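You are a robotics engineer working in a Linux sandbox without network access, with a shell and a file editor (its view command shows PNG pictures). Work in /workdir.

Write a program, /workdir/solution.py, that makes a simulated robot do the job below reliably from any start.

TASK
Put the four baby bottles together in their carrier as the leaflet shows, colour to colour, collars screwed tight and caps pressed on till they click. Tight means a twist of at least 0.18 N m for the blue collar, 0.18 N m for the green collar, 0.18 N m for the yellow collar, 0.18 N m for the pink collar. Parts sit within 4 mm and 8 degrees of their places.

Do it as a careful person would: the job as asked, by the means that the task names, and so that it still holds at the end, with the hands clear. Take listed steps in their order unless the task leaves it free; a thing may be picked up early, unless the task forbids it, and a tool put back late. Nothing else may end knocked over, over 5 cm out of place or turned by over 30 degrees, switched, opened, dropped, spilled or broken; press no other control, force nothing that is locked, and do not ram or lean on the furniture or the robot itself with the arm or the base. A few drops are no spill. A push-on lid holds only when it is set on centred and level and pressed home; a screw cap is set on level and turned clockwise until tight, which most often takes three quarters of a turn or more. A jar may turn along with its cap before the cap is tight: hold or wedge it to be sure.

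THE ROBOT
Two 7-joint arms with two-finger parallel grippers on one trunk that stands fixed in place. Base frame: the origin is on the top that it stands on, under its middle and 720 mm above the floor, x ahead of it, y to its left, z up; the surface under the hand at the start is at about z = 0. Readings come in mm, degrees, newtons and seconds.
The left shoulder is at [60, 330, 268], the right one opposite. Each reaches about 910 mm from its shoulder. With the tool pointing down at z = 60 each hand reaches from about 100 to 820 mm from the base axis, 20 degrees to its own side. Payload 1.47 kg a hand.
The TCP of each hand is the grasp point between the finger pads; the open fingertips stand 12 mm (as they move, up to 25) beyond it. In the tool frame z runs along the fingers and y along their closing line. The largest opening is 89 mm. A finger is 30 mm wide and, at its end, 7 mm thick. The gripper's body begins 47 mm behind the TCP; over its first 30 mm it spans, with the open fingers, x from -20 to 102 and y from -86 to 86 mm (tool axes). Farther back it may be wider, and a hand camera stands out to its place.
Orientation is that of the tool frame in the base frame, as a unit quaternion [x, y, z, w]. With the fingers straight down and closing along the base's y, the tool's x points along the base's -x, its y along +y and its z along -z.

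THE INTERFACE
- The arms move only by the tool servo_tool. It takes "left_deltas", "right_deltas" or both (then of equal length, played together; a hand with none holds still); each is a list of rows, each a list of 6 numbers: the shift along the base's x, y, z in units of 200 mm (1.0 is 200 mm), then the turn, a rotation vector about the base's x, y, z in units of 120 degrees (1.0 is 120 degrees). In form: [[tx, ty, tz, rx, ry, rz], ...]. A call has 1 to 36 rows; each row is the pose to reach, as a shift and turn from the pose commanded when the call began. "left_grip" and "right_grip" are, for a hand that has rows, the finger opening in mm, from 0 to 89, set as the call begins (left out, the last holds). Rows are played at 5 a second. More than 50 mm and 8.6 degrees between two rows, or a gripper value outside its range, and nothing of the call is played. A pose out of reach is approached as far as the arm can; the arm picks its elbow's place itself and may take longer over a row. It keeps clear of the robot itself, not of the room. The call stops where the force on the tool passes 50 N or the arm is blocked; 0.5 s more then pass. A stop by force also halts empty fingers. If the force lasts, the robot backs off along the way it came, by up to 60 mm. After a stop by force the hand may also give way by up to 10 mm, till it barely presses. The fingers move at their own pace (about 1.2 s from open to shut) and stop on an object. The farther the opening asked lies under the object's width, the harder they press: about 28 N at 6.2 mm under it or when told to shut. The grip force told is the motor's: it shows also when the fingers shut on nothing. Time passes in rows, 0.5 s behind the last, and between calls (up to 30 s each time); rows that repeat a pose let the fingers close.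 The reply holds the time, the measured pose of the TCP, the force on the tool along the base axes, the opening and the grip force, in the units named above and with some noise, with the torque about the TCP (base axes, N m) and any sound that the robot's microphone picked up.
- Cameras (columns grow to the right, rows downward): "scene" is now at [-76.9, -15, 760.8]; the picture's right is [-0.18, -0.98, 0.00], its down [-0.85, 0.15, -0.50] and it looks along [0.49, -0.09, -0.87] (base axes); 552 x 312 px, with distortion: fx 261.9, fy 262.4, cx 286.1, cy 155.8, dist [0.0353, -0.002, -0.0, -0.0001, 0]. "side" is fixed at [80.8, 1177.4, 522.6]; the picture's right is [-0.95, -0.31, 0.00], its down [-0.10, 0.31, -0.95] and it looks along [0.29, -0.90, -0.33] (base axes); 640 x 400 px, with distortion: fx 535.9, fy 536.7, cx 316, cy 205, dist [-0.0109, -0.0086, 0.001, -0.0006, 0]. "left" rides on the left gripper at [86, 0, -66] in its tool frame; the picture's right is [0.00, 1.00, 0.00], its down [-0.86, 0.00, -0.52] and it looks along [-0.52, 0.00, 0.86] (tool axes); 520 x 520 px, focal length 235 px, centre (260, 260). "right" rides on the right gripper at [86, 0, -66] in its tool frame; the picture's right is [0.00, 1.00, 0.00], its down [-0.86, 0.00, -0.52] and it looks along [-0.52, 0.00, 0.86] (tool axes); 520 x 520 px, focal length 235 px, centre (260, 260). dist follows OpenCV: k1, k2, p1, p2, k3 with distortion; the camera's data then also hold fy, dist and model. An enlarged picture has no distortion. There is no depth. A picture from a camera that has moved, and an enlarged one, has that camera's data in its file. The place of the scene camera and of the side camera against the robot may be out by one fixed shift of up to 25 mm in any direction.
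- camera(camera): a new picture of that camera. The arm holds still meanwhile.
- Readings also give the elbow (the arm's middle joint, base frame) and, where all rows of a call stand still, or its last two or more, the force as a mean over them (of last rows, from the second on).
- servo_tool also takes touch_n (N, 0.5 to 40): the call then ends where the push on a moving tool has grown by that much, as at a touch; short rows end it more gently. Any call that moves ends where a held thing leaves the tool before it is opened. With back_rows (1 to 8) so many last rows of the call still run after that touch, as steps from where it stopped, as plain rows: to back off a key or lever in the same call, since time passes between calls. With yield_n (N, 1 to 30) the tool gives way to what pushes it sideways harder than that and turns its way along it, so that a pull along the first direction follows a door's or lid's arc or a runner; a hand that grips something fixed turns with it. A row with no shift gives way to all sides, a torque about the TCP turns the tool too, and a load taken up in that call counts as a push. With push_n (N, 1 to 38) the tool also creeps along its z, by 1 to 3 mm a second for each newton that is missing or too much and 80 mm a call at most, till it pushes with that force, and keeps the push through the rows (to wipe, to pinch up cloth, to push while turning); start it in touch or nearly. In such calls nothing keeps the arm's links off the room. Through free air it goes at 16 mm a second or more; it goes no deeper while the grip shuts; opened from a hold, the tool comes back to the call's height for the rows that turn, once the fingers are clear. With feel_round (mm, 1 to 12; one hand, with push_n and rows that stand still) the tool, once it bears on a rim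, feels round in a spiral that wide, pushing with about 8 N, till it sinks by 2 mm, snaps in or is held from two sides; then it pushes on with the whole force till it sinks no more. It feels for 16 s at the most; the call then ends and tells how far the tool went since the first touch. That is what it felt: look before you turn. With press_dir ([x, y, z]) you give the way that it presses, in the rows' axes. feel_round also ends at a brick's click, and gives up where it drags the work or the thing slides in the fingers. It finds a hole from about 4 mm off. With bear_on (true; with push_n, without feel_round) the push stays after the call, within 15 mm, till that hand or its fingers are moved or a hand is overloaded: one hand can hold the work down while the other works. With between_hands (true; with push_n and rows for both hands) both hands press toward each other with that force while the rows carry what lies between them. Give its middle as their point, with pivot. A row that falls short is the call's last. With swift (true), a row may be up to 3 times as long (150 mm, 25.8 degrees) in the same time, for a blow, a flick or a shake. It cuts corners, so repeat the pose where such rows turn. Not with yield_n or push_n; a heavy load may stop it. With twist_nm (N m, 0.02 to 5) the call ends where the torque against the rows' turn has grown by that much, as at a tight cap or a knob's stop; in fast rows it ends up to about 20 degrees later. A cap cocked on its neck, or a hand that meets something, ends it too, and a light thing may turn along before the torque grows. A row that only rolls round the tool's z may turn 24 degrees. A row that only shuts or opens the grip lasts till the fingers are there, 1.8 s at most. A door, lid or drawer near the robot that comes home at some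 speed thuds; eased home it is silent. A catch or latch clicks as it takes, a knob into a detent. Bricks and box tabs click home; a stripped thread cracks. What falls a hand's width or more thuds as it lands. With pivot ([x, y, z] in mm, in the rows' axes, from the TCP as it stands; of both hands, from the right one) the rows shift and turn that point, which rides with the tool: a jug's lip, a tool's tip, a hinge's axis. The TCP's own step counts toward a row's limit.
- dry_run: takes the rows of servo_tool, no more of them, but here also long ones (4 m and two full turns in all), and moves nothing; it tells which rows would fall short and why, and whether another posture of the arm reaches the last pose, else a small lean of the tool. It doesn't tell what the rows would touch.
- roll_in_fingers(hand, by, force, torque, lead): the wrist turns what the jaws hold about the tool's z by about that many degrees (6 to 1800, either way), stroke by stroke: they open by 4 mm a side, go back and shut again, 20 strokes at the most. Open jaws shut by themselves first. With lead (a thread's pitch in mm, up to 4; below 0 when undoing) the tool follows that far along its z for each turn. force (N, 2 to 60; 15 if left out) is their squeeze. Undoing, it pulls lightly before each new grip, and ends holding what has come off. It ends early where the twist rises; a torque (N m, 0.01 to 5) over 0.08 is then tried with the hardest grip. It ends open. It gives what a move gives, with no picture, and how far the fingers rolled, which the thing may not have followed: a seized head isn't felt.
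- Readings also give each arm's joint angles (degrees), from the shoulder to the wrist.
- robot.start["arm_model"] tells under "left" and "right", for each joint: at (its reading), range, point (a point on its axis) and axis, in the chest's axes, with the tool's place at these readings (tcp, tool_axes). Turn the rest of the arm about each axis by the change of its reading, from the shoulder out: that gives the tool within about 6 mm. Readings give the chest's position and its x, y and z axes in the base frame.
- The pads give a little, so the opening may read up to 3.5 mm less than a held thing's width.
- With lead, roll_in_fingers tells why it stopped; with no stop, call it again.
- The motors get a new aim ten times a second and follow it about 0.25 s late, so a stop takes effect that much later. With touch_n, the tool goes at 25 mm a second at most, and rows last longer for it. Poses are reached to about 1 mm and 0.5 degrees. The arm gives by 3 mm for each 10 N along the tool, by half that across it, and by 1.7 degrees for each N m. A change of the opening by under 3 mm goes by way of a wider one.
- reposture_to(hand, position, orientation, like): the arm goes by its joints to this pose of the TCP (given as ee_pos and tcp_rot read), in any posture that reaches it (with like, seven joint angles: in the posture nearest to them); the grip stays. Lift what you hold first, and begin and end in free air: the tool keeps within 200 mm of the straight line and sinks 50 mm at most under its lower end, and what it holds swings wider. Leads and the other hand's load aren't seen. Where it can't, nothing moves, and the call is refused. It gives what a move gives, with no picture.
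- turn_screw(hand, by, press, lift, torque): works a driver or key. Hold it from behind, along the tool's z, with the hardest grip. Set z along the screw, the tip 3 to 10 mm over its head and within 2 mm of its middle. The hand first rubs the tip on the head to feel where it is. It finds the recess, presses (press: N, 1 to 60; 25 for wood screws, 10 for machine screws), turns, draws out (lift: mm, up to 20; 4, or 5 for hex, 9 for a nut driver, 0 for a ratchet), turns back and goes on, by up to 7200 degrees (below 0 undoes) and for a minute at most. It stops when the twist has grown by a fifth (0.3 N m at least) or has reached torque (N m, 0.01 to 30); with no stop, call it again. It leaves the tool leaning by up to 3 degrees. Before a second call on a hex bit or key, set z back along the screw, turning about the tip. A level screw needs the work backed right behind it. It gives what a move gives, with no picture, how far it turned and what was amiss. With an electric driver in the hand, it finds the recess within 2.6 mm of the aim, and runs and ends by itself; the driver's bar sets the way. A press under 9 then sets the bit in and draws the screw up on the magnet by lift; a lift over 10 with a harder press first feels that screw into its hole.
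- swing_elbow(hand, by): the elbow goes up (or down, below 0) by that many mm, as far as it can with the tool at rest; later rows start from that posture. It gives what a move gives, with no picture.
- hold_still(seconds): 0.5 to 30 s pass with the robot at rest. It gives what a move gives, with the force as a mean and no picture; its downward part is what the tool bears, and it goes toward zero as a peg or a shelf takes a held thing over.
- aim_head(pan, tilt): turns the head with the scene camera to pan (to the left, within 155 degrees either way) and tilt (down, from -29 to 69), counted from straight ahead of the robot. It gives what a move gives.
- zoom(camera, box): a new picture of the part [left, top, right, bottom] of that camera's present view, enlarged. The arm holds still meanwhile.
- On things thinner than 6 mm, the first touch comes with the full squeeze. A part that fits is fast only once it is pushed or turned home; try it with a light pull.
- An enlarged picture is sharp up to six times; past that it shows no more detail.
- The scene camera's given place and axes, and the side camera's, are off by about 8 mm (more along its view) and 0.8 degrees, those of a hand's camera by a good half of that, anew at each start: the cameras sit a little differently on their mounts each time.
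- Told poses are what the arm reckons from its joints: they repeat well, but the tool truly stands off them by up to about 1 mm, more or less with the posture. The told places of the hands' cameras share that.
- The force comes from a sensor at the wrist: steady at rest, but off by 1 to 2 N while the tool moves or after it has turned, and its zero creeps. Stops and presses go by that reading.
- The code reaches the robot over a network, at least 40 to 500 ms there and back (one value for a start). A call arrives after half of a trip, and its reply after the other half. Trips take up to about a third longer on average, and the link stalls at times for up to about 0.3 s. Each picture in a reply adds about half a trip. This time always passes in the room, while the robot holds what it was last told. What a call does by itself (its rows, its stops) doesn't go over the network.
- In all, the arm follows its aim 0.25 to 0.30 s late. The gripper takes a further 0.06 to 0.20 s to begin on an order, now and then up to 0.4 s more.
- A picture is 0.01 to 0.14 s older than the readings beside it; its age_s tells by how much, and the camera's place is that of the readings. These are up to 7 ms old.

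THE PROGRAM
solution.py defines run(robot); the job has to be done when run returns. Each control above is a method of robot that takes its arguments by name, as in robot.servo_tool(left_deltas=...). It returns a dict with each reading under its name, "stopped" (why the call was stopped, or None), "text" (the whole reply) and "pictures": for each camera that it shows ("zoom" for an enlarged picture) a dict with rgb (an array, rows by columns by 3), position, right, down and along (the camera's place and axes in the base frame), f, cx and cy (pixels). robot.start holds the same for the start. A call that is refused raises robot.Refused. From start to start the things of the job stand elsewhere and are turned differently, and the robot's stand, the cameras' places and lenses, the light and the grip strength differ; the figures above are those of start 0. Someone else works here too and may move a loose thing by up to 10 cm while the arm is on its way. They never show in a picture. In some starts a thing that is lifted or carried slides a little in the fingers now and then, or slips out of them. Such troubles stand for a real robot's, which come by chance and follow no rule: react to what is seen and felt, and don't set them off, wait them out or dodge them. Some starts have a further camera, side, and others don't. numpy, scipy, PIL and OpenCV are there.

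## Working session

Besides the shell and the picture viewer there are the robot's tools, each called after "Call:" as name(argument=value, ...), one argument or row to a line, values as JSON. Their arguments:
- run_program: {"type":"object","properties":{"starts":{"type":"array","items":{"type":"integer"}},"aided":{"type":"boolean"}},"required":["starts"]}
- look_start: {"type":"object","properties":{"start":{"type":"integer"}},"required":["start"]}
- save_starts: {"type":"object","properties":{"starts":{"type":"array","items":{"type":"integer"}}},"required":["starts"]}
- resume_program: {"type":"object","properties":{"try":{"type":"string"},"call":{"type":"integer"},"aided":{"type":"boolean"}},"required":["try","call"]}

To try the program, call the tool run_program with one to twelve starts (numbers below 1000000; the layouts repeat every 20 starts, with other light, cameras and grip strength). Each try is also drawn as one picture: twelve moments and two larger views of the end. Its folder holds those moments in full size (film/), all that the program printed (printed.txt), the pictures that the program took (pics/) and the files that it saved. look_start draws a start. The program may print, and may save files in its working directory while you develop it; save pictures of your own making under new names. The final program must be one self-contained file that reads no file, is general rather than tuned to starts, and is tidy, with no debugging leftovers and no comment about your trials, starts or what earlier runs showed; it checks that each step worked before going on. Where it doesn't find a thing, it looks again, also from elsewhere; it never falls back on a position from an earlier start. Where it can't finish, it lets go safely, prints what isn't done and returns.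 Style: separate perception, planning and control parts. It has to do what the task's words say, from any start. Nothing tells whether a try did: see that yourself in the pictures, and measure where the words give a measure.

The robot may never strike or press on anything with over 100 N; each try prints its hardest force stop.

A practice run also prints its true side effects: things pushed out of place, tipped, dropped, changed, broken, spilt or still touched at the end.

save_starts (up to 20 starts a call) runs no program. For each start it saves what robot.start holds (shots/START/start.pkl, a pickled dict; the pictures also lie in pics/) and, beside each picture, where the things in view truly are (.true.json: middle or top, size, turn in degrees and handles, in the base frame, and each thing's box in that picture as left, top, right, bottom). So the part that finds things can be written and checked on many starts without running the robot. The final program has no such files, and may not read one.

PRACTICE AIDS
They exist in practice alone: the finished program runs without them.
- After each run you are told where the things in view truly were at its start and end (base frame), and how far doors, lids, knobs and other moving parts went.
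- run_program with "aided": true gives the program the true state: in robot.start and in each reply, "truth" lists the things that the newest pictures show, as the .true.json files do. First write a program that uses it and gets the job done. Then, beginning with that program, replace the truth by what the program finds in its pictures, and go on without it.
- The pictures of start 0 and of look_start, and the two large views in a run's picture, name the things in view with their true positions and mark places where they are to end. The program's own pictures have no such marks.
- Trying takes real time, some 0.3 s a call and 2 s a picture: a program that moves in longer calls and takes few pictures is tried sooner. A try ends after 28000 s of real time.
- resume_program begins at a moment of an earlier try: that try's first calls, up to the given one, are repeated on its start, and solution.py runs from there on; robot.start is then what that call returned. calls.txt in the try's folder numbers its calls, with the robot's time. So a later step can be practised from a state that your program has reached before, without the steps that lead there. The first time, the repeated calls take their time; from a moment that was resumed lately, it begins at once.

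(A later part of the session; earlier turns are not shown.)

```bash
cd /workdir; cat src/b_fit.py src/c_find.py
```

```text
# ======================================================================================
# Perception
# ======================================================================================


def soft_step(x, width):
    return np.clip(0.5 + x / (2 * width), 0, 1)


def tones(rgb):
    """Log brightness, redness and yellowness of each pixel."""
    r, g, b = np.log(cv2.GaussianBlur(rgb.astype(np.float32), (0, 0), 0.6) + 6).transpose(2, 0, 1)
    return np.dstack([(r + g + b) / 3, r - g, (r + g) / 2 - b])


def wood_tone(pictures):
    """The table's colour in a camera's pictures, against which all other colours are judged."""
    chroma = np.concatenate([tones(p["rgb"])[:300:3, ::3, 1:].reshape(-1, 2) for p in pictures])
    red, yellow = chroma.T
    return np.median(chroma[(red > 0.1) & (red < 0.55) & (yellow > 0.25) & (yellow < 0.95)], 0)


def paint_shares(tone):
    """How surely each pixel has each paint or is glass, from its hue against the wood's; last, its lightness."""
    light, red, yellow = tone.transpose(2, 0, 1)
    off_grey = red - 0.52 * yellow
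    rich = soft_step(yellow - 0.19, 0.1)
    reddish = soft_step(red - 0.17 * yellow + 0.005, 0.04)
    return np.dstack([
        soft_step(-0.6 * red - 0.8 * yellow - 0.69, 0.13) * soft_step(-yellow - 0.5, 0.08),
        soft_step(-off_grey - 0.22, 0.12) * soft_step(yellow + 0.5, 0.08) * soft_step(-red - 0.2, 0.06),
        rich * (1 - reddish) * soft_step(red + 0.25, 0.05),
        soft_step(off_grey - 0.19, 0.1) * soft_step(-yellow - 0.02, 0.07),
        rich * reddish * soft_step(0.12 + 0.3 * yellow - red, 0.05),
        soft_step(-yellow - 0.22, 0.08) * soft_step(yellow + 0.85, 0.1) * soft_step(0.16 - np.abs(off_grey), 0.05),
        light / 0.6]).astype(np.float32)


def camera_axes(picture):
    return Rotation.from_matrix(np.array([picture["right"], picture["down"], picture["along"]]).T).as_matrix()


class Lens:
    """One hand's camera: how it rides on the tool, how far it is off that, and its colour cast."""

    def __init__(self, picture, tool):
        position, rotation = tool
        self.place = (np.array(picture["position"]) - position) @ rotation
        self.axes = rotation.T @ camera_axes(picture)
        self.focal, self.width = picture["f"], len(picture["rgb"])
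        self.error = np.zeros(6)
        self.wood = wood_tone([picture])

    def on(self, tool):
        """The camera's place and axes for a pose of the tool."""
        position, rotation = tool
        eye = position + rotation @ (self.place + self.axes @ self.error[:3])
        return eye, rotation @ self.axes @ Rotation.from_rotvec(self.error[3:]).as_matrix()

    def frame(self, tool, points):
        """The square of the picture that holds the points."""
        eye, axes = self.on(tool)
        local = (points - eye) @ axes
        pixels = np.clip(self.width / 2 + self.focal * local[:, :2] / np.maximum(local[:, 2:], 1), 0, self.width)
        half = max(np.ptp(pixels, axis=0).max(), self.width / 6) / 2
        middle = np.clip((pixels.min(0) + pixels.max(0)) / 2, half, self.width - half)
        return [*map(float, middle - half), *map(float, middle + half)]


class View:
    """A picture from a hand camera, with the means to go between it and the room."""

    def __init__(self, picture, lens, tcp, opening):
        self.picture, self.lens, self.opening = picture, lens, opening
        self.tool = (np.array(tcp, float), camera_axes(picture) @ lens.axes.T)
        self.focal = picture["f"]
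        self.centre = np.array([picture["cx"], picture["cy"]]) - 0.5
        self.extent = np.array(picture["rgb"].shape[1::-1])
        self.recolour()
        self.remount()

    def recolour(self):
        """Take over the lens's present colour cast."""
        self.tones = tones(self.picture["rgb"])
        self.tones[..., 1:] -= self.lens.wood
        self.paints = paint_shares(self.tones)

    def remount(self):
        """Take over the lens's present correction."""
        self.eye, self.axes = self.lens.on(self.tool)
        self.open = self._unobstructed()

    def _unobstructed(self):
        mask = np.ones(self.extent[::-1], np.uint8)
        position, rotation = self.tool
        pick = np.array(np.meshgrid([0, 1], [0, 1], [0, 1])).reshape(3, -1).T
        for low, high in gripper_boxes(self.opening)[:-3]:
            corners = np.where(pick, high + 0.7, low - 0.7) @ rotation.T + position
            if self.depth(corners).min() > 3:
                hull = cv2.convexHull(np.clip(self.project(corners), -2e4, 2e4).astype(np.int32))
                cv2.fillConvexPoly(mask, hull, 0)
        return mask

    def depth(self, points):
        return (points - self.eye) @ self.axes[:, 2]

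    def project(self, points):
        local = (points - self.eye) @ self.axes
        depth = local[..., 2:]
        return np.where(depth > 1, self.centre + self.focal * local[..., :2] / np.maximum(depth, 1), -1e4)

    def sample(self, image, pixels, smooth=True):
        grid = pixels.reshape(-1, pixels.shape[-2], 2).astype(np.float32)
        mode = cv2.INTER_LINEAR if smooth else cv2.INTER_NEAREST
        return cv2.remap(image, grid, None, mode).reshape(pixels.shape[:-1] + image.shape[2:])

    def sees(self, points):
        return self.sample(self.open, self.project(points), smooth=False) > 0


@dataclass
class Scan:
    """How much like each predicted edge the picture looks, at a row of offsets across it."""
    view: View
    points: np.ndarray
    gradients: np.ndarray
    offsets: np.ndarray
    response: np.ndarray
    paint: np.ndarray
    contrast: np.ndarray
    inside: np.ndarray

    REACH = 9
    BAND = 2


def scan_edges(view, body, others, step):
    """Search the picture across the body's visible edges, in steps of so many mm."""
    distance = np.linalg.norm(body.middle - view.eye)
    if view.depth(body.middle) < 0.3 * distance:
        return None
    reliance = np.clip(step, 0.3, 1.0)
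    step = max(step, 0.6 * view.depth(body.middle) / view.focal)
    edges = body.edges(view.eye, float(np.clip(np.round(2.5 * step), 2.5, 5.0)))
    edges = edges[view.sees(edges.points)]
    edges = edges[~blocked(edges.points, view.eye, others)]
    if len(edges.points) < 8:
        return None
    pixels = view.project(edges.points)
    across = unit(view.project(edges.points + 0.1 * edges.tangents) - pixels)[:, ::-1] * [1, -1]
    inward = ((view.project(edges.points + 0.1 * edges.inward) - pixels) * across).sum(1)
    across *= np.where(inward > 0, -1, 1)[:, None]
    local = (edges.points - view.eye) @ view.axes
    gradients = np.c_[across, -(across * local[:, :2]).sum(1) / local[:, 2]] @ view.axes.T
    ticks = np.arange(-Scan.REACH - Scan.BAND, Scan.REACH + Scan.BAND + 1) * step
    line = pixels[:, None] + (across * view.focal / local[:, 2:])[:, None] * ticks[:, None]

    def jump(values):
        count, band = 2 * Scan.REACH + 1, Scan.BAND
        return sum(values[:, k:k + count] - values[:, band + 1 + k:band + 1 + k + count] for k in range(band)) / band

    painted = (edges.paint != UNPAINTED) & (edges.paint != GLASS)
    share = np.take_along_axis(view.sample(view.paints, line), edges.paint[:, None, None], 2)[..., 0]
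    contrast = np.clip(jump(share), -1, 1) * painted[:, None]
    change = np.linalg.norm(jump(view.sample(view.tones, line)) * [1.0, 2.0, 1.6], axis=2)
    change = change / (change + 0.1 + 0.15 * min(step, 1.0))
    inside = ndimage.uniform_filter1d(share, 3, axis=1)[:, :2 * Scan.REACH + 1].clip(0, 1)
    trust = painted[:, None] * reliance
    response = trust * (change * (0.25 + 0.75 * inside) + 0.8 * contrast) + (1 - trust) * 0.7 * change
    clear = ndimage.minimum_filter1d(view.sample(view.open, line, smooth=False), 2 * Scan.BAND + 1, axis=1)
    response = np.maximum(response, 0) * clear[:, Scan.BAND:-Scan.BAND]
    return Scan(view, edges.points, gradients, ticks[Scan.BAND:-Scan.BAND], response, edges.paint, contrast, inside)


def match_edges(scan, expected, window):
    """The offset of the best edge near the expected one, and the weight it deserves."""
    step = scan.offsets[1] - scan.offsets[0]
    nearness = np.exp(-0.5 * ((scan.offsets - expected[:, None]) / (window * step)) ** 2)
    padded = np.pad(scan.response, ((0, 0), (1, 1)), constant_values=np.inf)
    peaks = (scan.response >= padded[:, :-2]) & (scan.response > padded[:, 2:])
    rating = scan.response * peaks * nearness
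    best = np.clip(rating.argmax(1), 1, len(scan.offsets) - 2)
    rows = np.arange(len(best))
    before, peak, after = (scan.response[rows, best + k] for k in (-1, 0, 1))
    found = scan.offsets[best] + step * np.clip(0.5 * (after - before) / (2 * peak - before - after + 1e-6), -1, 1)
    weight = np.minimum(rating[rows, best], 0.8) / (1 + ((found - expected) / (0.5 * window * step)) ** 2)
    return found, weight / (2.5 * step) ** 2


def solve_edges(scans, jacobians, stiffness, pull):
    """The small motion that lays the predicted edges on the seen ones, against a Gaussian prior."""
    motion = np.zeros(len(pull))
    for window in (7, 5, 3.5, 2.5, 2, 2):
        normal, target = stiffness.copy(), stiffness @ pull
        for scan, jacobian in zip(scans, jacobians):
            found, weight = match_edges(scan, jacobian @ motion, window)
            normal += (jacobian.T * weight) @ jacobian
            target += (jacobian.T * weight) @ found
        motion = np.linalg.solve(normal, target)
    return motion


def motion_jacobian(scan, pivot):
    return np.c_[scan.gradients, np.cross(scan.points - pivot, scan.gradients)]


def looseness(shift, turn, frame=np.eye(3)):
    """A prior's stiffness from how far (mm, degrees) a body may be off along and about frame's axes."""
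    stiffness = np.zeros((6, 6))
    stiffness[:3, :3] = frame / np.broadcast_to(shift, 3) ** 2 @ frame.T
    stiffness[3:, 3:] = frame / np.radians(np.broadcast_to(turn, 3)) ** 2 @ frame.T
    return stiffness


def nudged(body, motion):
    """The body after a small shift and a turn about its middle."""
    rotation = Rotation.from_rotvec(motion[3:]).as_matrix()
    return body.moved(rotation, body.middle + motion[:3] - rotation @ body.middle)


def fit_body(views, body, others, stiffness, steps):
    """Move the body till its edges lie on those in the pictures, searching ever more finely."""
    total = np.zeros(6)
    for step in steps:
        scans = [s for s in (scan_edges(v, body, others, step) for v in views) if s]
        if not scans:
            break
        motion = solve_edges(scans, [motion_jacobian(s, body.middle) for s in scans], stiffness, -total)
        body = nudged(body, motion)
        total += motion
    return body



SNUG = 0.33


def snugness(view, body, others):
    """How exactly the body's edges lie on those in a close picture."""
    scan = scan_edges(view, body, others, 0.25)
    if not scan:
        return 0.0
    peaks = scan.response >= ndimage.maximum_filter1d(scan.response, 5, axis=1)
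    return float((np.minimum(scan.response, 0.55) * peaks * np.exp(-0.5 * (scan.offsets / 0.45) ** 2)).max(1).mean())


def fit_closely(view, guess, others, stiffness):
    """Fit a part to one close picture, starting from many leans and depths, which such a picture tells worst."""
    def rating(part):
        motion = np.r_[part.middle - guess.middle, np.cross(guess.axis, part.axis)]
        return snugness(view, part, others) - 0.006 * min(np.sqrt(motion @ stiffness @ motion), 4)

    def best_near(part, leans, depths, steps, *extra):
        starts = [nudged(part, np.r_[depth * ray, lean * hinge]) for lean, depth in product(leans, depths)]
        return max((fit_body([view], start, others, stiffness, steps) for start in [*starts, *extra]), key=rating)

    ray, rough = unit(guess.middle - view.eye), (1.2, 0.6, 0.4, 0.3)
    hinge = unit(np.cross(guess.axis, ray)) * np.radians(min(200 / guess.size, 6))
    best = best_near(guess, range(-3, 4), (0, -5, 5), rough, guess.upright())
    for _ in range(2):
        if snugness(view, best, others) < SNUG:
            best = best_near(fit_body([view], best, others, stiffness, (2.5, 1.5)), range(-5, 6), (0, -8, 8), rough, best)
    return best_near(best, (-0.4, 0, 0.4), (0, -2, 2), (0.4, 0.3, 0.2, 0.2))

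class TableGrid:
    """Cells over the part of the table that the arms can reach."""
    CELL = 4.0
    X = np.arange(-120.0, 800.0, CELL)
    Y = np.arange(-900.0, 860.0, CELL)

    @classmethod
    def points(cls, height):
        x, y = np.meshgrid(cls.X, cls.Y, indexing="ij")
        return np.dstack([x, y, np.full_like(x, height)])

    @classmethod
    def mosaic(cls, views, layer, height):
        """An image layer of the views, laid on a level plane and averaged over those that see each cell."""
        points = cls.points(height)
        total, count = 0.0, 1e-6
        for view in views:
            pixels = view.project(points)
            steepness = unit(view.eye - points)[..., 2]
            weight = view.sample(view.open, pixels, smooth=False) * np.clip(steepness, 0, 0.8) ** 3
            total, count = total + view.sample(layer(view), pixels) * weight[..., None], count + weight
        return total / count[..., None]

    @classmethod
    def peaks(cls, image, height, least, most):
        image = cv2.GaussianBlur(image.astype(np.float32), (0, 0), 1.8)
        rows, columns = np.nonzero((image == ndimage.maximum_filter(image, 9)) & (image > least))
        order = np.argsort(-image[rows, columns])[:most]
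        return [np.array([cls.X[rows[k]], cls.Y[columns[k]], height]) for k in order]

    @classmethod
    def lookup(cls, image, points):
        rows = np.clip(np.round((points[..., 0] - cls.X[0]) / cls.CELL).astype(int), 0, len(cls.X) - 1)
        columns = np.clip(np.round((points[..., 1] - cls.Y[0]) / cls.CELL).astype(int), 0, len(cls.Y) - 1)
        return image[rows, columns]


@dataclass
class Evidence:
    """How well a body's edges agree with the pictures.

    outline: how cleanly its paint ends where it should, and how much of its glass is there;
    creases: the share of its other edges that are there; points: how much outline was in sight."""
    outline: float = 0.0
    creases: float = 0.0
    points: int = 0

    @property
    def score(self):
        return 0.85 * self.outline + 0.15 * self.creases


def weigh(views, body, others, step):
    scans = [s for s in (scan_edges(v, body, others, step) for v in views) if s]
    if not scans:
        return Evidence()
    paint, contrast, inside, response = (np.concatenate([getattr(s, name) for s in scans])
                                         for name in ("paint", "contrast", "inside", "response"))
    near = slice(Scan.REACH - 1, Scan.REACH + 2)
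    outline = np.where(paint == GLASS, inside[:, Scan.REACH - 1], contrast[:, near].max(1))[paint != UNPAINTED]
    sharp = (response[:, near].max(1) > 0.1) & (np.abs(response[:, 5:-5].argmax(1) + 5 - Scan.REACH) <= 1)
    creases = sharp[(paint == UNPAINTED) | (paint == GLASS)]
    return Evidence(float(outline.sum() / (len(outline) + 3)), float((creases.sum() + 2) / (len(creases) + 4)), len(outline))


ON_TABLE = looseness([20, 20, 0.05], [0.05, 0.05, 10])


def guess_carriers(view):
    """Places where the picture shows four differently coloured labels in a row."""
    paints = TableGrid.mosaic([view], lambda v: v.paints, Carrier.FLOOR)[..., :4].astype(np.float32)
    blurred = cv2.GaussianBlur(paints, (0, 0), 1.0)
    spots = [p for k in range(4) for p in TableGrid.peaks(paints[..., k], Carrier.FLOOR, 0.2, 25)]
    for first in spots:
        for second in spots:
            gaps = np.linalg.norm(second - first) / Carrier.PITCH
            if abs(gaps - 3) > 0.3:
                continue
            row, middle = unit(second - first), (first + second) / 2
            shares = TableGrid.lookup(blurred, middle + np.outer(np.arange(-1.5, 2) * Carrier.PITCH, row))
            if len(set(shares.argmax(1))) == 4 and shares.max(1).min() > 0.25:
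                frame = np.c_[row, np.cross(UP, row), UP]
                yield Carrier(middle - frame @ Carrier.LABEL.mean(0), frame, tuple(COLOURS[k] for k in shares.argmax(1)))


def find_carrier(views):
    """The carrier as most of the pictures have it, or None."""
    found = []
    for view in views:
        for guess in guess_carriers(view):
            carrier = fit_body([view], guess, (), looseness([20, 20, 4], [0.5, 0.5, 10]), (2.0, 1.5, 1.0))
            evidence = weigh([view], carrier, (), 2.0)
            found.append((carrier, max(evidence.score - 0.25, 0) ** 2 * evidence.points))

    def votes(entry):
        return entry[1] + sum(vote for other, vote in found if np.linalg.norm(other.origin - entry[0].origin) < 30)

    best = max(found, key=votes, default=None)
    if best is None or votes(best) == 0:
        return None
    row = unit(best[0].frame[:, 0] * [1, 1, 0])
    return replace(best[0], origin=best[0].origin * [1, 1, 0], frame=np.c_[row, np.cross(UP, row), UP])


def calibrate(views, carrier, others):
    """Correct the cameras' mounts, and the carrier's place, from pictures of it taken from several sides."""
    lenses = list({id(v.lens): v.lens for v in views}.values())
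    stiffness = np.zeros((6 + 6 * len(lenses),) * 2)
    stiffness[:6, :6] = ON_TABLE
    for k in range(6, len(stiffness), 6):
        stiffness[k:k + 6, k:k + 6] = looseness([4, 4, 8], 0.5)
    for step in (2.0, 1.4, 1.0, 0.6, 0.4, 0.4):
        scans = [s for s in (scan_edges(v, carrier, others, step) for v in views) if s]
        jacobians = []
        for scan in scans:
            view = scan.view
            column = 6 + 6 * [id(lens) for lens in lenses].index(id(view.lens))
            jacobian = np.zeros((len(scan.points), len(stiffness)))
            jacobian[:, :6] = motion_jacobian(scan, carrier.middle)
            jacobian[:, column:column + 6] = -motion_jacobian(scan, view.eye) @ np.kron(np.eye(2), view.axes)
            jacobians.append(jacobian)
        motion = solve_edges(scans, jacobians, stiffness, -np.r_[np.zeros(6), *[lens.error for lens in lenses]])
        carrier = nudged(carrier, motion[:6])
        for lens, change in zip(lenses, motion[6:].reshape(-1, 6)):
            lens.error = lens.error + change
        for view in views:
            view.remount()
    return carrier
```

```bash
cd /workdir; cat src/d_find.py src/e_plan.py
```

```text
class Ground:
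    """What covers the table: bare wood, a mat, or cloth."""
    MAT, CLOTH = 8.0, 25.0

    def __init__(self, views):
        def layers(view):
            red, yellow = view.tones[..., 1], view.tones[..., 2]
            wood = (np.abs(red - 0.3 * yellow) < 0.09) & (np.abs(yellow) < 0.25)
            return np.dstack([wood, red - 0.3 * yellow > 0.25, yellow < -0.35]).astype(np.float32)

        def patches(mask, size):
            kernel = cv2.getStructuringElement(cv2.MORPH_ELLIPSE, (size, size))
            mask = cv2.morphologyEx(mask.astype(np.uint8), cv2.MORPH_CLOSE, np.ones((5, 5), np.uint8))
            labels, _ = ndimage.label(mask)
            return np.isin(labels, labels[cv2.erode(mask, kernel) > 0]) & (mask > 0)

        self.wood, red, grey = TableGrid.mosaic(views, layers, 0.0).transpose(2, 0, 1)
        self.heights = np.maximum(self.MAT * patches(grey > 0.6, 25), self.CLOTH * patches(red > 0.5, 19))

    def height(self, points):
        return TableGrid.lookup(self.heights, points)

    def bare_places(self, room):
        """Points well away from the table's edges with that many mm of bare wood all round."""
        free = ndimage.distance_transform_edt(self.wood > 0.6) * TableGrid.CELL > room
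        top = cv2.fillConvexPoly(np.zeros(free.shape, np.uint8), cv2.convexHull(np.argwhere(free.T).astype(np.int32)), 1)
        free &= ndimage.distance_transform_edt(np.pad(top, 1))[1:-1, 1:-1] * TableGrid.CELL > 70
        return TableGrid.points(0.0)[::6, ::6][free[::6, ::6]]


def find_leaflet(views, ground):
    """The leaflet: a wide, deep patch that is not wood, with wood before it and to both sides."""
    x, y = np.meshgrid(*[np.arange(-260, 261, TableGrid.CELL)] * 2, indexing="ij")
    half = Leaflet.HALF_WIDTH
    zones = ((x < 0) & (x > -20) & (abs(y) < half), (x > 0) & (x < 130) & (abs(y) < half),
             (x > 0) & (x < 20) & (abs(y) < half), (x > 0) & (x < 30) & (abs(y) > half) & (abs(y) < half + 24))
    template = sum(weight * zone / zone.sum() for weight, zone in zip((1, -1, -1, 1), zones))
    match = cv2.filter2D(ground.wood, -1, template)
    foot = TableGrid.points(0.0)[np.unravel_index(match.argmax(), match.shape)]
    return fit_body(views, Leaflet(foot, np.eye(3)), (), ON_TABLE, (2.0, 1.2))


def best_views(views, point, count):
    """Pictures that show a place large and from different sides."""
    seeing = [v for v in views if v.sees(point + np.array([[0, 0, -12], [0, 0, 12]])).any()]
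    chosen = []

    def worth(view):
        novelty = min([angle_between(view.eye - point, v.eye - point) for v in chosen] + [30])
        return (novelty + 5) * view.focal / np.linalg.norm(point - view.eye)

    while seeing and len(chosen) < count:
        chosen.append(max(seeing, key=worth))
        seeing.remove(chosen[-1])
    return chosen


@dataclass
class Sighting:
    part: Part
    score: float


UNUSUAL = ((0, 12, 25, 65, 80, 110, 125, 160, 175), (0, 0.02, 0.14, 0.14, 0.06, 0.06, 0.14, 0.14, 0.06))


def sight(views, guess, others, stiffness, steps=(3.0, 2.0, 1.2)):
    """Fit a guessed part to the pictures and tell how well it then agrees with them."""
    views = best_views(views, guess.middle, 4)
    part = fit_body(views, guess, others, stiffness, steps)
    evidence = weigh(views, part, others, 1.5)
    sunk, afloat = max(-3 - part.lowest, 0), max(part.lowest - 12, 0)
    doubt = 0.02 * sunk + min(0.01 * afloat, 0.1) + np.interp(part.tilt, *UNUSUAL)
    return Sighting(part.above_table(), evidence.score * min(1.0, evidence.points / 25) - doubt)


def overlapping(a, b):
    core = a.origin + np.outer(np.linspace(0.15, 0.85, 5) * a.shape.height, a.axis)
    return b.distance(core).min() < 0.4 * a.shape.radius


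class PartSearch:
    """Looks in pictures for some of the parts, beside the things whose places are known."""
    STANDING = [UP, -UP]
    FALLEN = STANDING + [heading(a) for a in range(0, 360, 30)] + [unit(heading(a) + UP) for a in range(0, 360, 45)]
    SURE, LEAST = 0.55, 0.28

    def __init__(self, views, ground, known, allowed):
        self.views, self.ground, self.known = views, ground, list(known)
        self.spots = {colour: [] for colour in PAINTS}
        for height in (20.0, 45.0):
            mosaic = TableGrid.mosaic(views, lambda v: v.paints, height)
            for k, colour in enumerate(PAINTS):
                for spot in TableGrid.peaks(mosaic[..., k], height, 0.12, 40):
                    if allowed(spot) and all(np.linalg.norm((spot - s)[:2]) > 14 for s in self.spots[colour]):
                        self.spots[colour].append(spot)

    def find(self, wanted, guesses=()):
        """Sightings of the wanted parts, which are given as (kind, colour); guesses are tried besides the spots."""
        sightings = [sight(self.views, guess, self.known, looseness(6, 12)) for guess in guesses]
        sightings += self._try(set(wanted), self.STANDING, looseness([15, 15, 0.7], 1.0), self.known, 10)
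        sure = [s.part for s in self._choose(sightings, wanted) if s.score > self.SURE]
        missing = {w for w in wanted if wanted.count(w) > sum((p.kind, p.colour) == w for p in sure)}
        sightings += self._try(missing, self.FALLEN, looseness([15, 15, 3], 12.0), self.known + sure, 4)
        parts = [s.part for s in self._choose(sightings, wanted)]
        return [sight(self.views, p, self.known + [o for o in parts if o is not p], looseness(2.0, 3.0), (1.2, 0.3))
                for p in parts]

    def _resting(self, kind, colour, spot, axis):
        """A part with that axis on the table or on the carrier, with the middle of its paint over spot."""
        part = Part(kind, colour, spot - np.mean(SHAPES[kind].painted) * axis, axis)
        part = part.moved(np.eye(3), (min(self.ground.height(spot), Ground.MAT) - part.lowest) * UP)
        for carrier in (body for body in self.known if isinstance(body, Carrier)):
            while carrier.distance(part.surface()).min() < -2:
                part = part.moved(np.eye(3), 4 * UP)
        return part

    def _try(self, sorts, axes, stiffness, others, most):
        parts = [o for o in others if isinstance(o, Part)]
        sightings = []
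        for kind, colour in sorts:
            spots = [s for s in self.spots[colour] if all(p.distance(s[None])[0] > 8 for p in parts)]
            for spot in spots[:most]:
                rough = [sight(self.views, self._resting(kind, colour, spot, axis), others, stiffness, (3.5,))
                         for axis in axes]
                likely = [s.part for s in sorted(rough, key=lambda s: -s.score)[:3] if s.score > 0.08]
                fine = [sight(self.views, part, others, stiffness) for part in likely]
                sightings += fine + [sight(self.views, s.part.reversed(), others, stiffness)
                                     for s in fine if abs(s.part.tilt - 90) < 20]
        return sightings

    def _choose(self, sightings, wanted):
        """The set of sightings that explains the pictures best with no two parts in one place."""
        def best(pool, kinds):
            if not pool:
                return []
            first, rest = pool[0], pool[1:]
            options = [best(rest, kinds)]
            if first.part.kind in kinds:
                apart = [s for s in rest if not overlapping(s.part, first.part)]
                at = kinds.index(first.part.kind)
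                options.append([first] + best(apart, kinds[:at] + kinds[at + 1:]))
            return max(options, key=lambda option: sum(s.score - self.LEAST for s in option))

        chosen = []
        for colour in PAINTS:
            pool, taken = [], [k for k in self.known if isinstance(k, Part)] + [s.part for s in chosen]
            for sighting in sorted(sightings, key=lambda s: -s.score):
                part = sighting.part
                rivals = taken + [s.part for s in pool if s.part.kind == part.kind]
                if part.colour == colour and sighting.score > self.LEAST and not any(overlapping(part, r) for r in rivals):
                    pool.append(sighting)
            chosen += best(pool[:9], [kind for kind, paint in wanted if paint == colour])
        return chosen


# ======================================================================================
# Planning
# ======================================================================================


class Chain:
    """One arm's kinematics, for many postures at once."""
    READY = np.array([0.0, 0.0, 0.0, 110.0, 0.0, 70.0, 0.0])

    def __init__(self, model, chest):
        self.at = np.radians(model["at"])
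        self.low, self.high = np.radians(np.add(model["range"], [6, -6])).T
        self.pivots, self.axes = np.add(model["point"], chest), unit(model["axis"])
        self.tool = Pose(np.add(model["tcp"], chest), Rotation.from_matrix(np.transpose(model["tool_axes"])).as_matrix())
        self.base = self.pivots[0] * [1, 1, 0]
        self.side = np.sign(self.base[1])

    def forward(self, joints):
        """The tool's places and rotations, and each joint's pivot and axis."""
        rotation, shift = np.tile(np.eye(3), (len(joints), 1, 1)), 0.0
        pivots, axes = [], []
        for pivot, axis, turn in zip(self.pivots, self.axes, (joints - self.at).T):
            pivots.append(rotation @ pivot + shift)
            axes.append(rotation @ axis)
            rotation = rotation @ Rotation.from_rotvec(np.outer(turn, axis)).as_matrix()
            shift = pivots[-1] - rotation @ pivot
        return rotation @ self.tool.position + shift, rotation @ self.tool.rotation, np.stack(pivots, 1), np.stack(axes, 1)

    def usual(self, pose):
        """A posture near the one in which the arm usually takes that pose."""
        azimuth = bearing(pose.backed(150).position - self.base)
        roll = (pose.attitude[0] - azimuth) % 360 - 180
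        return self.READY + self.side * np.array([-azimuth, 0, 0, 0, 0, 0, roll])

    def solve(self, poses):
        """Joint angles for the poses, and which of the poses they reach."""
        places, rotations = map(np.array, zip(*poses))
        joints = np.radians([self.usual(pose) for pose in poses])
        for _ in range(30):
            place, rotation, pivots, axes = self.forward(joints)
            miss = np.c_[(places - place) / 300, Rotation.from_matrix(rotations @ rotation.mT).as_rotvec()]
            levers = np.concatenate([np.cross(axes, place[:, None] - pivots) / 300, axes], 2)
            for _ in range(2):
                step = (levers @ np.linalg.solve(levers.mT @ levers + 1e-3 * np.eye(6), miss[..., None]))[..., 0]
                levers[((joints <= self.low) & (step < 0)) | ((joints >= self.high) & (step > 0))] = 0
            joints = np.clip(joints + step / np.maximum(np.abs(step).max(1, keepdims=True) / 0.4, 1), self.low, self.high)
        forearms = np.linspace(pivots[:, 3], pivots[:, 5], 8)
        clear = Trunk.post_distance(forearms).min(0) > 70
        return np.degrees(joints), clear & (np.linalg.norm(miss, axis=1) * 300 < 1.0)


@cache
def hand_cloud(opening):
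    """Points (x, y, z, room wanted round it) on the outside of the hand and the wrist, in the tool frame."""
    cloud = [(0.0, 0.0, z, 62.0) for z in range(-170, -300, -40)]
    for low, high in gripper_boxes(opening):
        spacing, room = (8, 1.5) if high[2] > -40 else (14, 6.0)
        grid = np.array(list(product(*(np.linspace(a, b, int((b - a) / spacing) + 2) for a, b in zip(low, high)))))
        cloud += [(*point, room) for point in grid[box_distance(grid, low, high) > -1e-6]]
    return np.array(cloud)


def placed(cloud, poses):
    return np.array([cloud[:, :3] @ rotation.T + position for position, rotation in poses])


def clearances(cloud, poses, bodies, ample=20.0):
    """For each pose and each body, the room left between the body and a cloud that rides on the tool."""
    points = placed(cloud, poses)
    wanted = np.broadcast_to(cloud[:, 3], points.shape[:2])
    room = np.empty((len(poses), len(bodies)))
    for k, body in enumerate(bodies):
        offset = points - body.middle
        near = np.einsum("ijk,ijk->ij", offset, offset) < (body.size + ample + wanted) ** 2
        gaps = np.full(near.shape, ample)
        gaps[near] = body.distance(points[near]) - wanted[near]
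        room[:, k] = gaps.min(1)
    return room


@dataclass
class Grip:
    """A part as it sits in the tool frame, the width the fingers close to, and how awkward that is."""
    held: Part
    width: float
    effort: float = 0.0

    @staticmethod
    def on(part, lean, height, offset, bite, effort):
        """The fingers pinch the part at that height, offset along their width and bite behind their tips."""
        axis = about([0, 1, 0], -lean) @ -UP
        width = 2 * part.shape.radius_at(height + np.linspace(-bite, 2, 8)).max()
        pinch = np.array([offset, 0.0, finger_reach(width) - bite])
        return Grip(replace(part, origin=pinch - height * axis, axis=axis), width, effort)

    def near(self, part, rotation):
        """The tool pose that holds the part so, turned as little as may be from that rotation."""
        rotation = swing(rotation @ self.held.axis, part.axis) @ rotation
        return Pose(part.origin - rotation @ self.held.origin, rotation)

    def poses(self, part):
        """The tool poses, all round the part's axis, that hold it so."""
        first = self.near(part, Pose.facing(part.origin, bearing(part.axis)).rotation if part.tilt < 170 else np.eye(3))
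        return [self.near(part, about(part.axis, turn) @ first.rotation) for turn in range(0, 360, 15)]


def upright_grips(part):
    """Grips from over the part's top that leave its foot free."""
    lowest = {"bottle": 95.5, "teat": 11.3, "collar": 2.5, "cap": 11.0}[part.kind]
    for lean in (0, 10, -10, 20, -20, 28, -28):
        offset, (cos, sin, _) = -7 * np.clip(lean / 20, -1, 1), np.abs(heading(lean))
        yield Grip.on(part, lean, lowest + (15 - abs(offset)) * sin + 5 * cos, offset, 5, abs(lean) / 10)


def side_grips(part, leans):
    """Grips at so many degrees to the part's axis, for turning it over."""
    heights = {"bottle": (50, 66), "teat": (8.5,), "collar": (7,), "cap": (15,)}[part.kind]
    for (rank, lean), height, offset, bite in product(enumerate(leans), heights, (0, -8, 8), (10, 5)):
        yield Grip.on(part, lean, height, offset, bite, 0.5 * rank + abs(offset) / 8 + (10 - bite) / 5)


class Stance(NamedTuple):
    """A pose at which to take or leave a part, and how wide to open there."""
    cost: float
    pose: Pose
    opening: float


class Transfer(NamedTuple):
    hand: str
    part: Part
    grip: Grip
    pick: Stance
    goal: Part


STAND_OFF = 65.0
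LEAD_IN = {"bottle": 42.0, "teat": 30.0, "collar": 58.0, "cap": 52.0}


class GripPlanner:
    """Chooses hands, grips and poses that keep clear of what is on the table."""

    def __init__(self, table, chains):
        self.table, self.chains = table, chains
        self.shunned = []

    def shun(self, hand, pose):
        """Remember that a pose did not work."""
        self.shunned.append((hand, pose))

    def next_transfer(self, part, seat):
        """The transfer that seats the part, else one that brings it nearer to that, else None."""
        spots = self.free_spots(part)
        standing = [replace(part, origin=spot, axis=UP) for spot in spots]
        attempts = [(part, upright_grips(part), [seat]), (part, upright_grips(part), standing)]
        if part.tilt > 25:
            lying = [self._laid(part, spot) for spot in spots]
            attempts += [(part, side_grips(part, (55, 62, 45)), standing),
                         (part, side_grips(part, (90, 110, 135, -135, 145, -145)), lying)]
        near = [other for other in self.table.loose if other is not part and part.distance(other.surface()).min() < 70]
        for other in sorted(near, key=lambda other: np.linalg.norm(other.middle - part.middle)):
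            aside = [replace(other, origin=spot, axis=UP) for spot in spots]
            attempts.append((other, [*upright_grips(other), *side_grips(other, (55, 62))], aside))
        return next(filter(None, (self.transfer(*attempt) for attempt in attempts)), None)

    @staticmethod
    def _laid(part, spot):
        """The part on its side at spot, with its top toward the nearer arm."""
        axis = unit(np.r_[Trunk.COLUMNS[int(spot[1] < 0)], 0] - spot)
        return replace(part, origin=spot + part.shape.radius * UP - part.shape.height / 2 * axis, axis=axis)

    def free_spots(self, part, count=10):
        """Bare places with room round them, handy for the arms and not far from the part."""
        spots = self.table.ground.bare_places(35)
        bodies = self.table.things(part) + self.table.fixtures("left")
        room = np.min([body.distance(spots + 10 * UP) for body in bodies], axis=0)
        reach = np.linalg.norm(spots[:, None, :2] - Trunk.COLUMNS, axis=2)
        cost = (np.abs(reach.min(1) - 470) + 2 * np.maximum(reach.max(1) - 680, 0) * (part.tilt < 25)
                + 0.4 * np.linalg.norm(spots - part.middle, axis=1) + 3 * np.maximum(90 - room, 0))
        chosen = []
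        for k in np.argsort(cost):
            if room[k] > 50 and len(chosen) < count and all(np.linalg.norm(spots[k] - c) > 70 for c in chosen):
                chosen.append(spots[k])
        return chosen

    def transfer(self, part, grips, goals):
        """The best way to bring the part to one of the goals with one of the grips, or None."""
        best, least = None, np.inf
        options = [(grip.effort + np.linalg.norm(part.middle - chain.base) / 300, hand, grip)
                   for grip in grips for hand, chain in self.chains.items()]
        for effort, hand, grip in sorted(options, key=lambda option: option[0]):
            pick = effort + 0.5 < least and self.stance(hand, grip, part, part)
            for rank, goal in enumerate(goals if pick else []):
                cost = effort + pick.cost + 0.3 * rank
                drop = cost + 0.5 < least and self.stance(hand, grip, goal, part)
                if drop and cost + drop.cost < least:
                    best, least = Transfer(hand, part, grip, pick, goal), cost + drop.cost
        return best

    def stance(self, hand, grip, part, *gone):
        """The best pose round the part's axis for that grip, with a way in and a way out, or None."""
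        chain, things, fixtures = self.chains[hand], self.table.things(*gone), self.table.fixtures(hand)
        poses = [pose for pose in grip.poses(part) if self._tenable(chain, pose, grip.width)]
        if not poses:
            return None
        ways = [pose.backed(STAND_OFF) for pose in poses] + [pose.raised(LEAD_IN[part.kind]) for pose in poses]
        joints, reached = chain.solve(poses + ways)
        strain = np.where(reached, self._strain(joints), np.inf).reshape(3, -1).max(0)
        strain += [self._doubt(hand, pose) + self._sight_cost(pose.backed(STAND_OFF), part, things) for pose in poses]
        stances = []
        for spare, effort in ((14, 0.0), (7, 2.0)):
            opening = round(grip.width + spare)
            open_ways = clearances(hand_cloud(opening), ways, things + fixtures).min(1).reshape(2, -1).min(0) > 2
            costs = np.where(open_ways, strain + effort + self._crowding(poses, opening, part, things + fixtures), np.inf)
            stances += [Stance(cost, pose, opening) for cost, pose in zip(costs, poses) if cost < np.inf]
            if costs.min() < 2:
                break
        return min(stances, key=lambda stance: stance.cost, default=None)

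    def stroke(self, part, tcp, opening):
        """The hand, the first pose and the angle of the longest clockwise turn that can be made straight over the part."""
        strokes = []
        for hand, chain in self.chains.items():
            poses = [Pose.facing(tcp, bearing(tcp - chain.base) + yaw) for yaw in range(315, 30, -15)]
            joints, reached = chain.solve(poses + [pose.raised(40) for pose in poses])
            beside = [t for t in self.table.things() if np.linalg.norm((t.middle - part.middle)[:2]) > 20]
            clear = clearances(hand_cloud(opening), poses, beside + self.table.fixtures(hand)).min(1) > 2
            free = clear & reached.reshape(2, -1).all(0)
            for run in (list(run) for ok, run in groupby(range(len(poses)), free.__getitem__) if ok):
                cost = -len(run) / 4 + self._strain(joints)[run].min() + self._doubt(hand, poses[run[0]]) + (hand == "left")
                strokes.append((cost, hand, poses[run[0]], 15.0 * (len(run) - 1)))
        return min(strokes, key=lambda stroke: stroke[0])[1:] if strokes else None

    @staticmethod
    def _tenable(chain, pose, width):
        """Whether the hand stays over the table, leans no more than it can, and is near enough to its arm."""
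        cloud = hand_cloud(round(width))
        return (angle_between(pose.rotation[:, 2], -UP) < 66 and (placed(cloud, [pose])[0, :, 2] - cloud[:, 3]).min() > 0
                and np.linalg.norm(pose.backed(247).position - chain.pivots[1]) < 730)

    @staticmethod
    def _strain(joints):
        """The cost of each posture's nearness to the arm's limits."""
        swivel, elbow, wrist = np.abs(joints[:, [2, 3, 6]]).T
        return wrist / 400 + np.maximum([swivel - 25, 40 - elbow, 2 * (elbow - 168), wrist - 140], 0).sum(0) / 8

    def _doubt(self, hand, pose):
        tried = sum(who == hand and (pose.apart(failed) < (40, 25)).all() for who, failed in self.shunned)
        return 12.0 * tried + (angle_between(pose.rotation[:, 2], -UP) / 50) ** 2

    @staticmethod
    def _sight_cost(hover, part, things):
        """How much the things beside the part hide of it and of what it stands on."""
        line = np.linspace(part.middle * [1, 1, 0] + 10 * UP, part.middle, 6)
        eye = hover.position + hover.rotation @ [86, 0, -66]
        beside = [t for t in things if isinstance(t, Part) and 30 < np.linalg.norm((t.middle - part.middle)[:2]) < 130]
        return 3.0 * blocked(line, eye, beside).mean()

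    def _crowding(self, poses, opening, part, bodies):
        """The cost of the open hand's nearness to the bodies at each pose; infinite where it would touch them."""
        cloud = hand_cloud(opening)
        room = clearances(cloud, poses, bodies)
        points = placed(cloud, poses)
        sunk = np.maximum(self.table.ground.height(points) - points[..., 2], 0).max(1)
        cost = (np.maximum(10 - room, 0) ** 2).sum(1) / 20 + sunk / 4
        return np.where((room.min(1) > 0) & (clearances(cloud, poses[:1], [part]) > -1).all(), cost, np.inf)


class RoutePlanner:
    """Finds ways for a hand, and what it holds, round its arm's column and over the things on the table."""
    CRUISE = 200.0

    def __init__(self, table, chains):
        self.table, self.chains = table, chains
        self.random = np.random.default_rng(0)

    def routes(self, hand, start, joints, goal, opening, held):
        """Lists of poses that lead from start to goal clear of everything, the plainest first."""
        chain, cloud = self.chains[hand], hand_cloud(round(opening))
        if held:
            cloud = np.r_[cloud, np.pad(held.surface(), ((0, 0), (0, 1)), constant_values=3.0)]
        floor = 0.0 if held or (start.apart(goal) < (60, 20)).all() else self.CRUISE
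        first, last = self._polar(chain, start, joints), self._polar(chain, goal, chain.usual(goal))
        for vias in self._detours(first, last):
            sweep = self._sweep(chain, [first, *vias, last])
            lifts = self._lifts(hand, sweep, cloud, floor)
            if lifts is not None:
                route = [pose.raised(lift) for pose, lift in zip(sweep, lifts)]
                if chain.solve(route[1:])[1].all():
                    yield route + [goal]

    @staticmethod
    def _polar(chain, pose, joints):
        """The pose as azimuth, radius and height about the arm's column, yaw against the azimuth, roll and pitch."""
        offset, (yaw, roll, pitch) = pose.position - chain.base, pose.attitude
        azimuth, wrist = bearing(offset), 180 + chain.side * joints[6]
        return np.array([azimuth, np.hypot(*offset[:2]), offset[2], wrist + (yaw - azimuth - wrist + 180) % 360 - 180, roll, pitch])

    def _detours(self, first, last):
        """Sets of poses to pass through: a straight line, then arcs, then ones drawn at random."""
        thirds = np.linspace(first, last, 4)[1:3]
        least = min(first[1], last[1], 260)
        sag = 0.9 * thirds[:, 1].mean() * (1 - np.cos(np.radians(first[0] - last[0]) / 2))
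        for inward in (sag, sag + 60, sag + 140, 0, -80):
            yield [np.r_[via[0], max(via[1] - inward, least), via[2:]] for via in thirds]
        for _ in range(150):
            ends = [first + self.random.uniform(0, 0.6) * (last - first), last + self.random.uniform(0, 0.6) * (first - last)]
            yield [np.r_[end[0], self.random.uniform(least, max(end[1], 330)), end[2:] + self.random.normal(0, [20, 35, 3, 3])]
                   for end in ends]

    @staticmethod
    def _sweep(chain, knots):
        steps = [knots[0]]
        for a, b in zip(knots, knots[1:]):
            length = np.linalg.norm([np.radians(b[0] - a[0]) * max(a[1], b[1]), *(b - a)[1:3]])
            steps += list(np.linspace(a, b, 2 + int(max(length / 28, np.abs(b - a)[3:].max() / 12)))[1:])
        return [Pose.facing(chain.base + radius * heading(azimuth) + height * UP, azimuth + yaw, roll, pitch)
                for azimuth, radius, height, yaw, roll, pitch in steps]

    def _lifts(self, hand, poses, cloud, floor):
        """How far to raise each pose so that the way rises once and falls once; None where that does not help."""
        things, fixtures = self.table.things(), self.table.fixtures(hand)
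        if clearances(cloud, [pose.raised(150) for pose in poses[1:]], fixtures[:1]).min() < -1:
            return None
        points = placed(cloud, poses)
        ground = self.table.ground.height(points) if self.table.ground else 0.0
        lifts = np.maximum((ground + 20 + cloud[:, 3] - points[..., 2]).max(1), [floor - p.position[2] for p in poses]).clip(0)
        wanted = np.r_[[12.0] * len(things), np.minimum(clearances(cloud, poses[:1], fixtures)[0] - 1, 0)]
        unsure = np.arange(len(poses))
        for _ in range(15):
            unsure = unsure[(clearances(cloud, [poses[k].raised(lifts[k]) for k in unsure], things + fixtures) < wanted).any(1)]
            if not len(unsure):
                rising, falling = np.maximum.accumulate(lifts), np.maximum.accumulate(lifts[::-1])[::-1]
                return ndimage.maximum_filter1d(np.minimum(rising, falling), 3)
            lifts[unsure] += 15
        return None
```

```bash
cd /workdir; cat src/f_control.py
```

```text
# ======================================================================================
# Control
# ======================================================================================


class Mishap(Exception):
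    """A step did not go as planned."""


class Arm:
    """One arm with its gripper and its camera."""
    GIVE = 0.3

    def __init__(self, robot, hand, readings):
        self.robot, self.hand, self.readings = robot, hand, readings
        self.lens = Lens(robot.start["pictures"][hand], self.pose)
        self.grip = None
        self.clicked = False

    def _reading(self, name):
        return np.array(self.readings[f"{self.hand}_{name}"], float)

    @property
    def pose(self):
        return Pose(self._reading("ee_pos"), Rotation.from_quat(self._reading("tcp_rot")).as_matrix())

    @property
    def joints(self):
        return self._reading("joint angles")

    @property
    def opening(self):
        return float(self._reading("gripper_width"))

    @property
    def force(self):
        return self._reading("contact_force")

    @property
    def twist(self):
        return float(self._reading("moment")[2])

    @property
    def holding(self):
        """Whether the fingers are as far apart as the part that they took is wide."""
        return self.grip is not None and -5 < self.opening - self.grip.width < 4

    def _call(self, control, **arguments):
        try:
            reply = getattr(self.robot, control)(**arguments)
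        except self.robot.Refused as refusal:
            raise Mishap(f"{control} was refused: {refusal}") from None
        self.readings.update(reply)
        self.clicked |= any(line.startswith("heard") and ("snap" in line or "click" in line) for line in reply["text"].splitlines())
        return reply

    def view(self, picture):
        return View(picture, self.lens, self.pose.position, self.opening)

    def look(self):
        return self.view(self._call("camera", camera=self.hand)["pictures"][self.hand])

    def zoom(self, points):
        return self.view(self._call("zoom", camera=self.hand, box=self.lens.frame(self.pose, points))["pictures"]["zoom"])

    def _rows(self, poses):
        """Shifts and turns, in mm and degrees, from where the tool is to each pose."""
        here, rows, last = self.pose, [], np.zeros(3)
        for position, rotation in poses:
            turn = Rotation.from_matrix(rotation @ here.rotation.T).as_rotvec(degrees=True)
            last = min(turn, turn - 360 * unit(turn), key=lambda option: np.linalg.norm(option - last))
            rows.append(np.r_[position - here.position, last])
        return np.array(rows)

    def _deltas(self, rows):
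        return {f"{self.hand}_deltas": (np.asarray(rows) / np.repeat([200, 120], 3)).tolist()}

    def _play(self, rows, opening=None, **options):
        if opening is not None:
            options[f"{self.hand}_grip"] = float(opening)
        return self._call("servo_tool", **self._deltas(rows), **options)

    def _steps(self, poses, stride):
        """Poses along the way through the given ones, a row's length apart."""
        corners = [self.pose, *poses]
        marks = np.r_[0, np.cumsum([(a.apart(b) / (stride, 8.0)).max() + 1e-6 for a, b in zip(corners, corners[1:])])]
        along = np.interp(np.linspace(0, marks[-1], int(marks[-1]) + 2)[1:], marks, np.arange(len(marks)))
        legs = np.minimum(along.astype(int), len(poses) - 1)
        return [corners[leg].toward(corners[leg + 1], share) for leg, share in zip(legs, along - legs)]

    def can_follow(self, poses):
        chosen = [poses[k] for k in np.unique(np.linspace(0, len(poses) - 1, 36).round().astype(int))]
        try:
            return "fall short" not in self.robot.dry_run(**self._deltas(self._rows(chosen)))["text"]
        except self.robot.Refused:
            return False

    def check_grip(self):
        if self.grip and not self.holding:
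            raise Mishap(f"the {self.grip.held.name} is not in the fingers, which stand at {self.opening:.0f} mm")

    def follow(self, poses, opening=None):
        """Go through the poses in free air."""
        while poses:
            poses = self._steps(poses, 24.0 if self.grip else 36.0)
            rows = self._rows(poses[:35])
            sharp = np.linalg.norm(np.diff(rows[:, 3:], axis=0), axis=1) > 8.5
            count = 1 + sharp.argmax() if sharp.any() else len(rows)
            stopped = self._play([*rows[:count], rows[count - 1]], opening)["stopped"]
            self.check_grip()
            if stopped or (self.pose.apart(poses[count - 1]) > (12, 6)).any():
                raise Mishap(f"the {self.hand} hand did not get through: {stopped or 'out of reach'}")
            poses, opening = poses[count:], None

    def feel(self, goal, force, stride=8.0):
        """Go straight to goal, but stop at a touch of that force."""
        rows = self._rows(self._steps([goal], max(stride, self.pose.apart(goal)[0] / 30)))
        self._play([*rows, rows[-1]], touch_n=force)
        self.check_grip()

    def set_opening(self, opening):
        self._play(np.zeros((1, 6)), opening)

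    def take_posture(self, joints):
        """Go over to the posture nearest to those joint angles, with the tool where it is."""
        self._call("reposture_to", hand=self.hand, position=self._reading("ee_pos").tolist(),
                   orientation=self._reading("tcp_rot").tolist(), like=list(map(float, joints)))
        self.check_grip()

    def bear_down(self, centre, push):
        """Push down over centre, and make up for the arm's giving way sideways under that force."""
        self._play(np.zeros((3, 6)), push_n=min(push, 20))
        shift = (centre - self.pose.position + self.GIVE * self.force) * [1, 1, 0] * max(push / 20, 1)
        self._play([np.r_[shift * share, 0, 0, 0] for share in (0.4, 0.7, 1, 1)], push_n=push)

    def turn(self, degrees, pace=20.0, **options):
        """Roll the tool clockwise, as seen from behind it; gives the angle made and whether the call was stopped."""
        before, count = self.pose.rotation, int(abs(degrees) / pace) + 1
        rows = [np.r_[0, 0, 0, before[:, 2] * degrees * k / count] for k in range(1, count + 1)]
        wrist = self.joints[6]
        stopped = self._play([*rows, rows[-1]], **options)["stopped"]
        made = Rotation.from_matrix(before.T @ self.pose.rotation).as_rotvec(degrees=True)[2]
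        rough = (self.joints[6] - wrist) * (1 if self.hand == "right" else -1)
        return rough + (made - rough + 180) % 360 - 180, stopped

    def rise(self, height):
        """Go straight up from the pose last commanded, which after a push lies deeper than the tool."""
        self._play([[0, 0, height * share, 0, 0, 0] for share in (0.7, 1, 1)])
```

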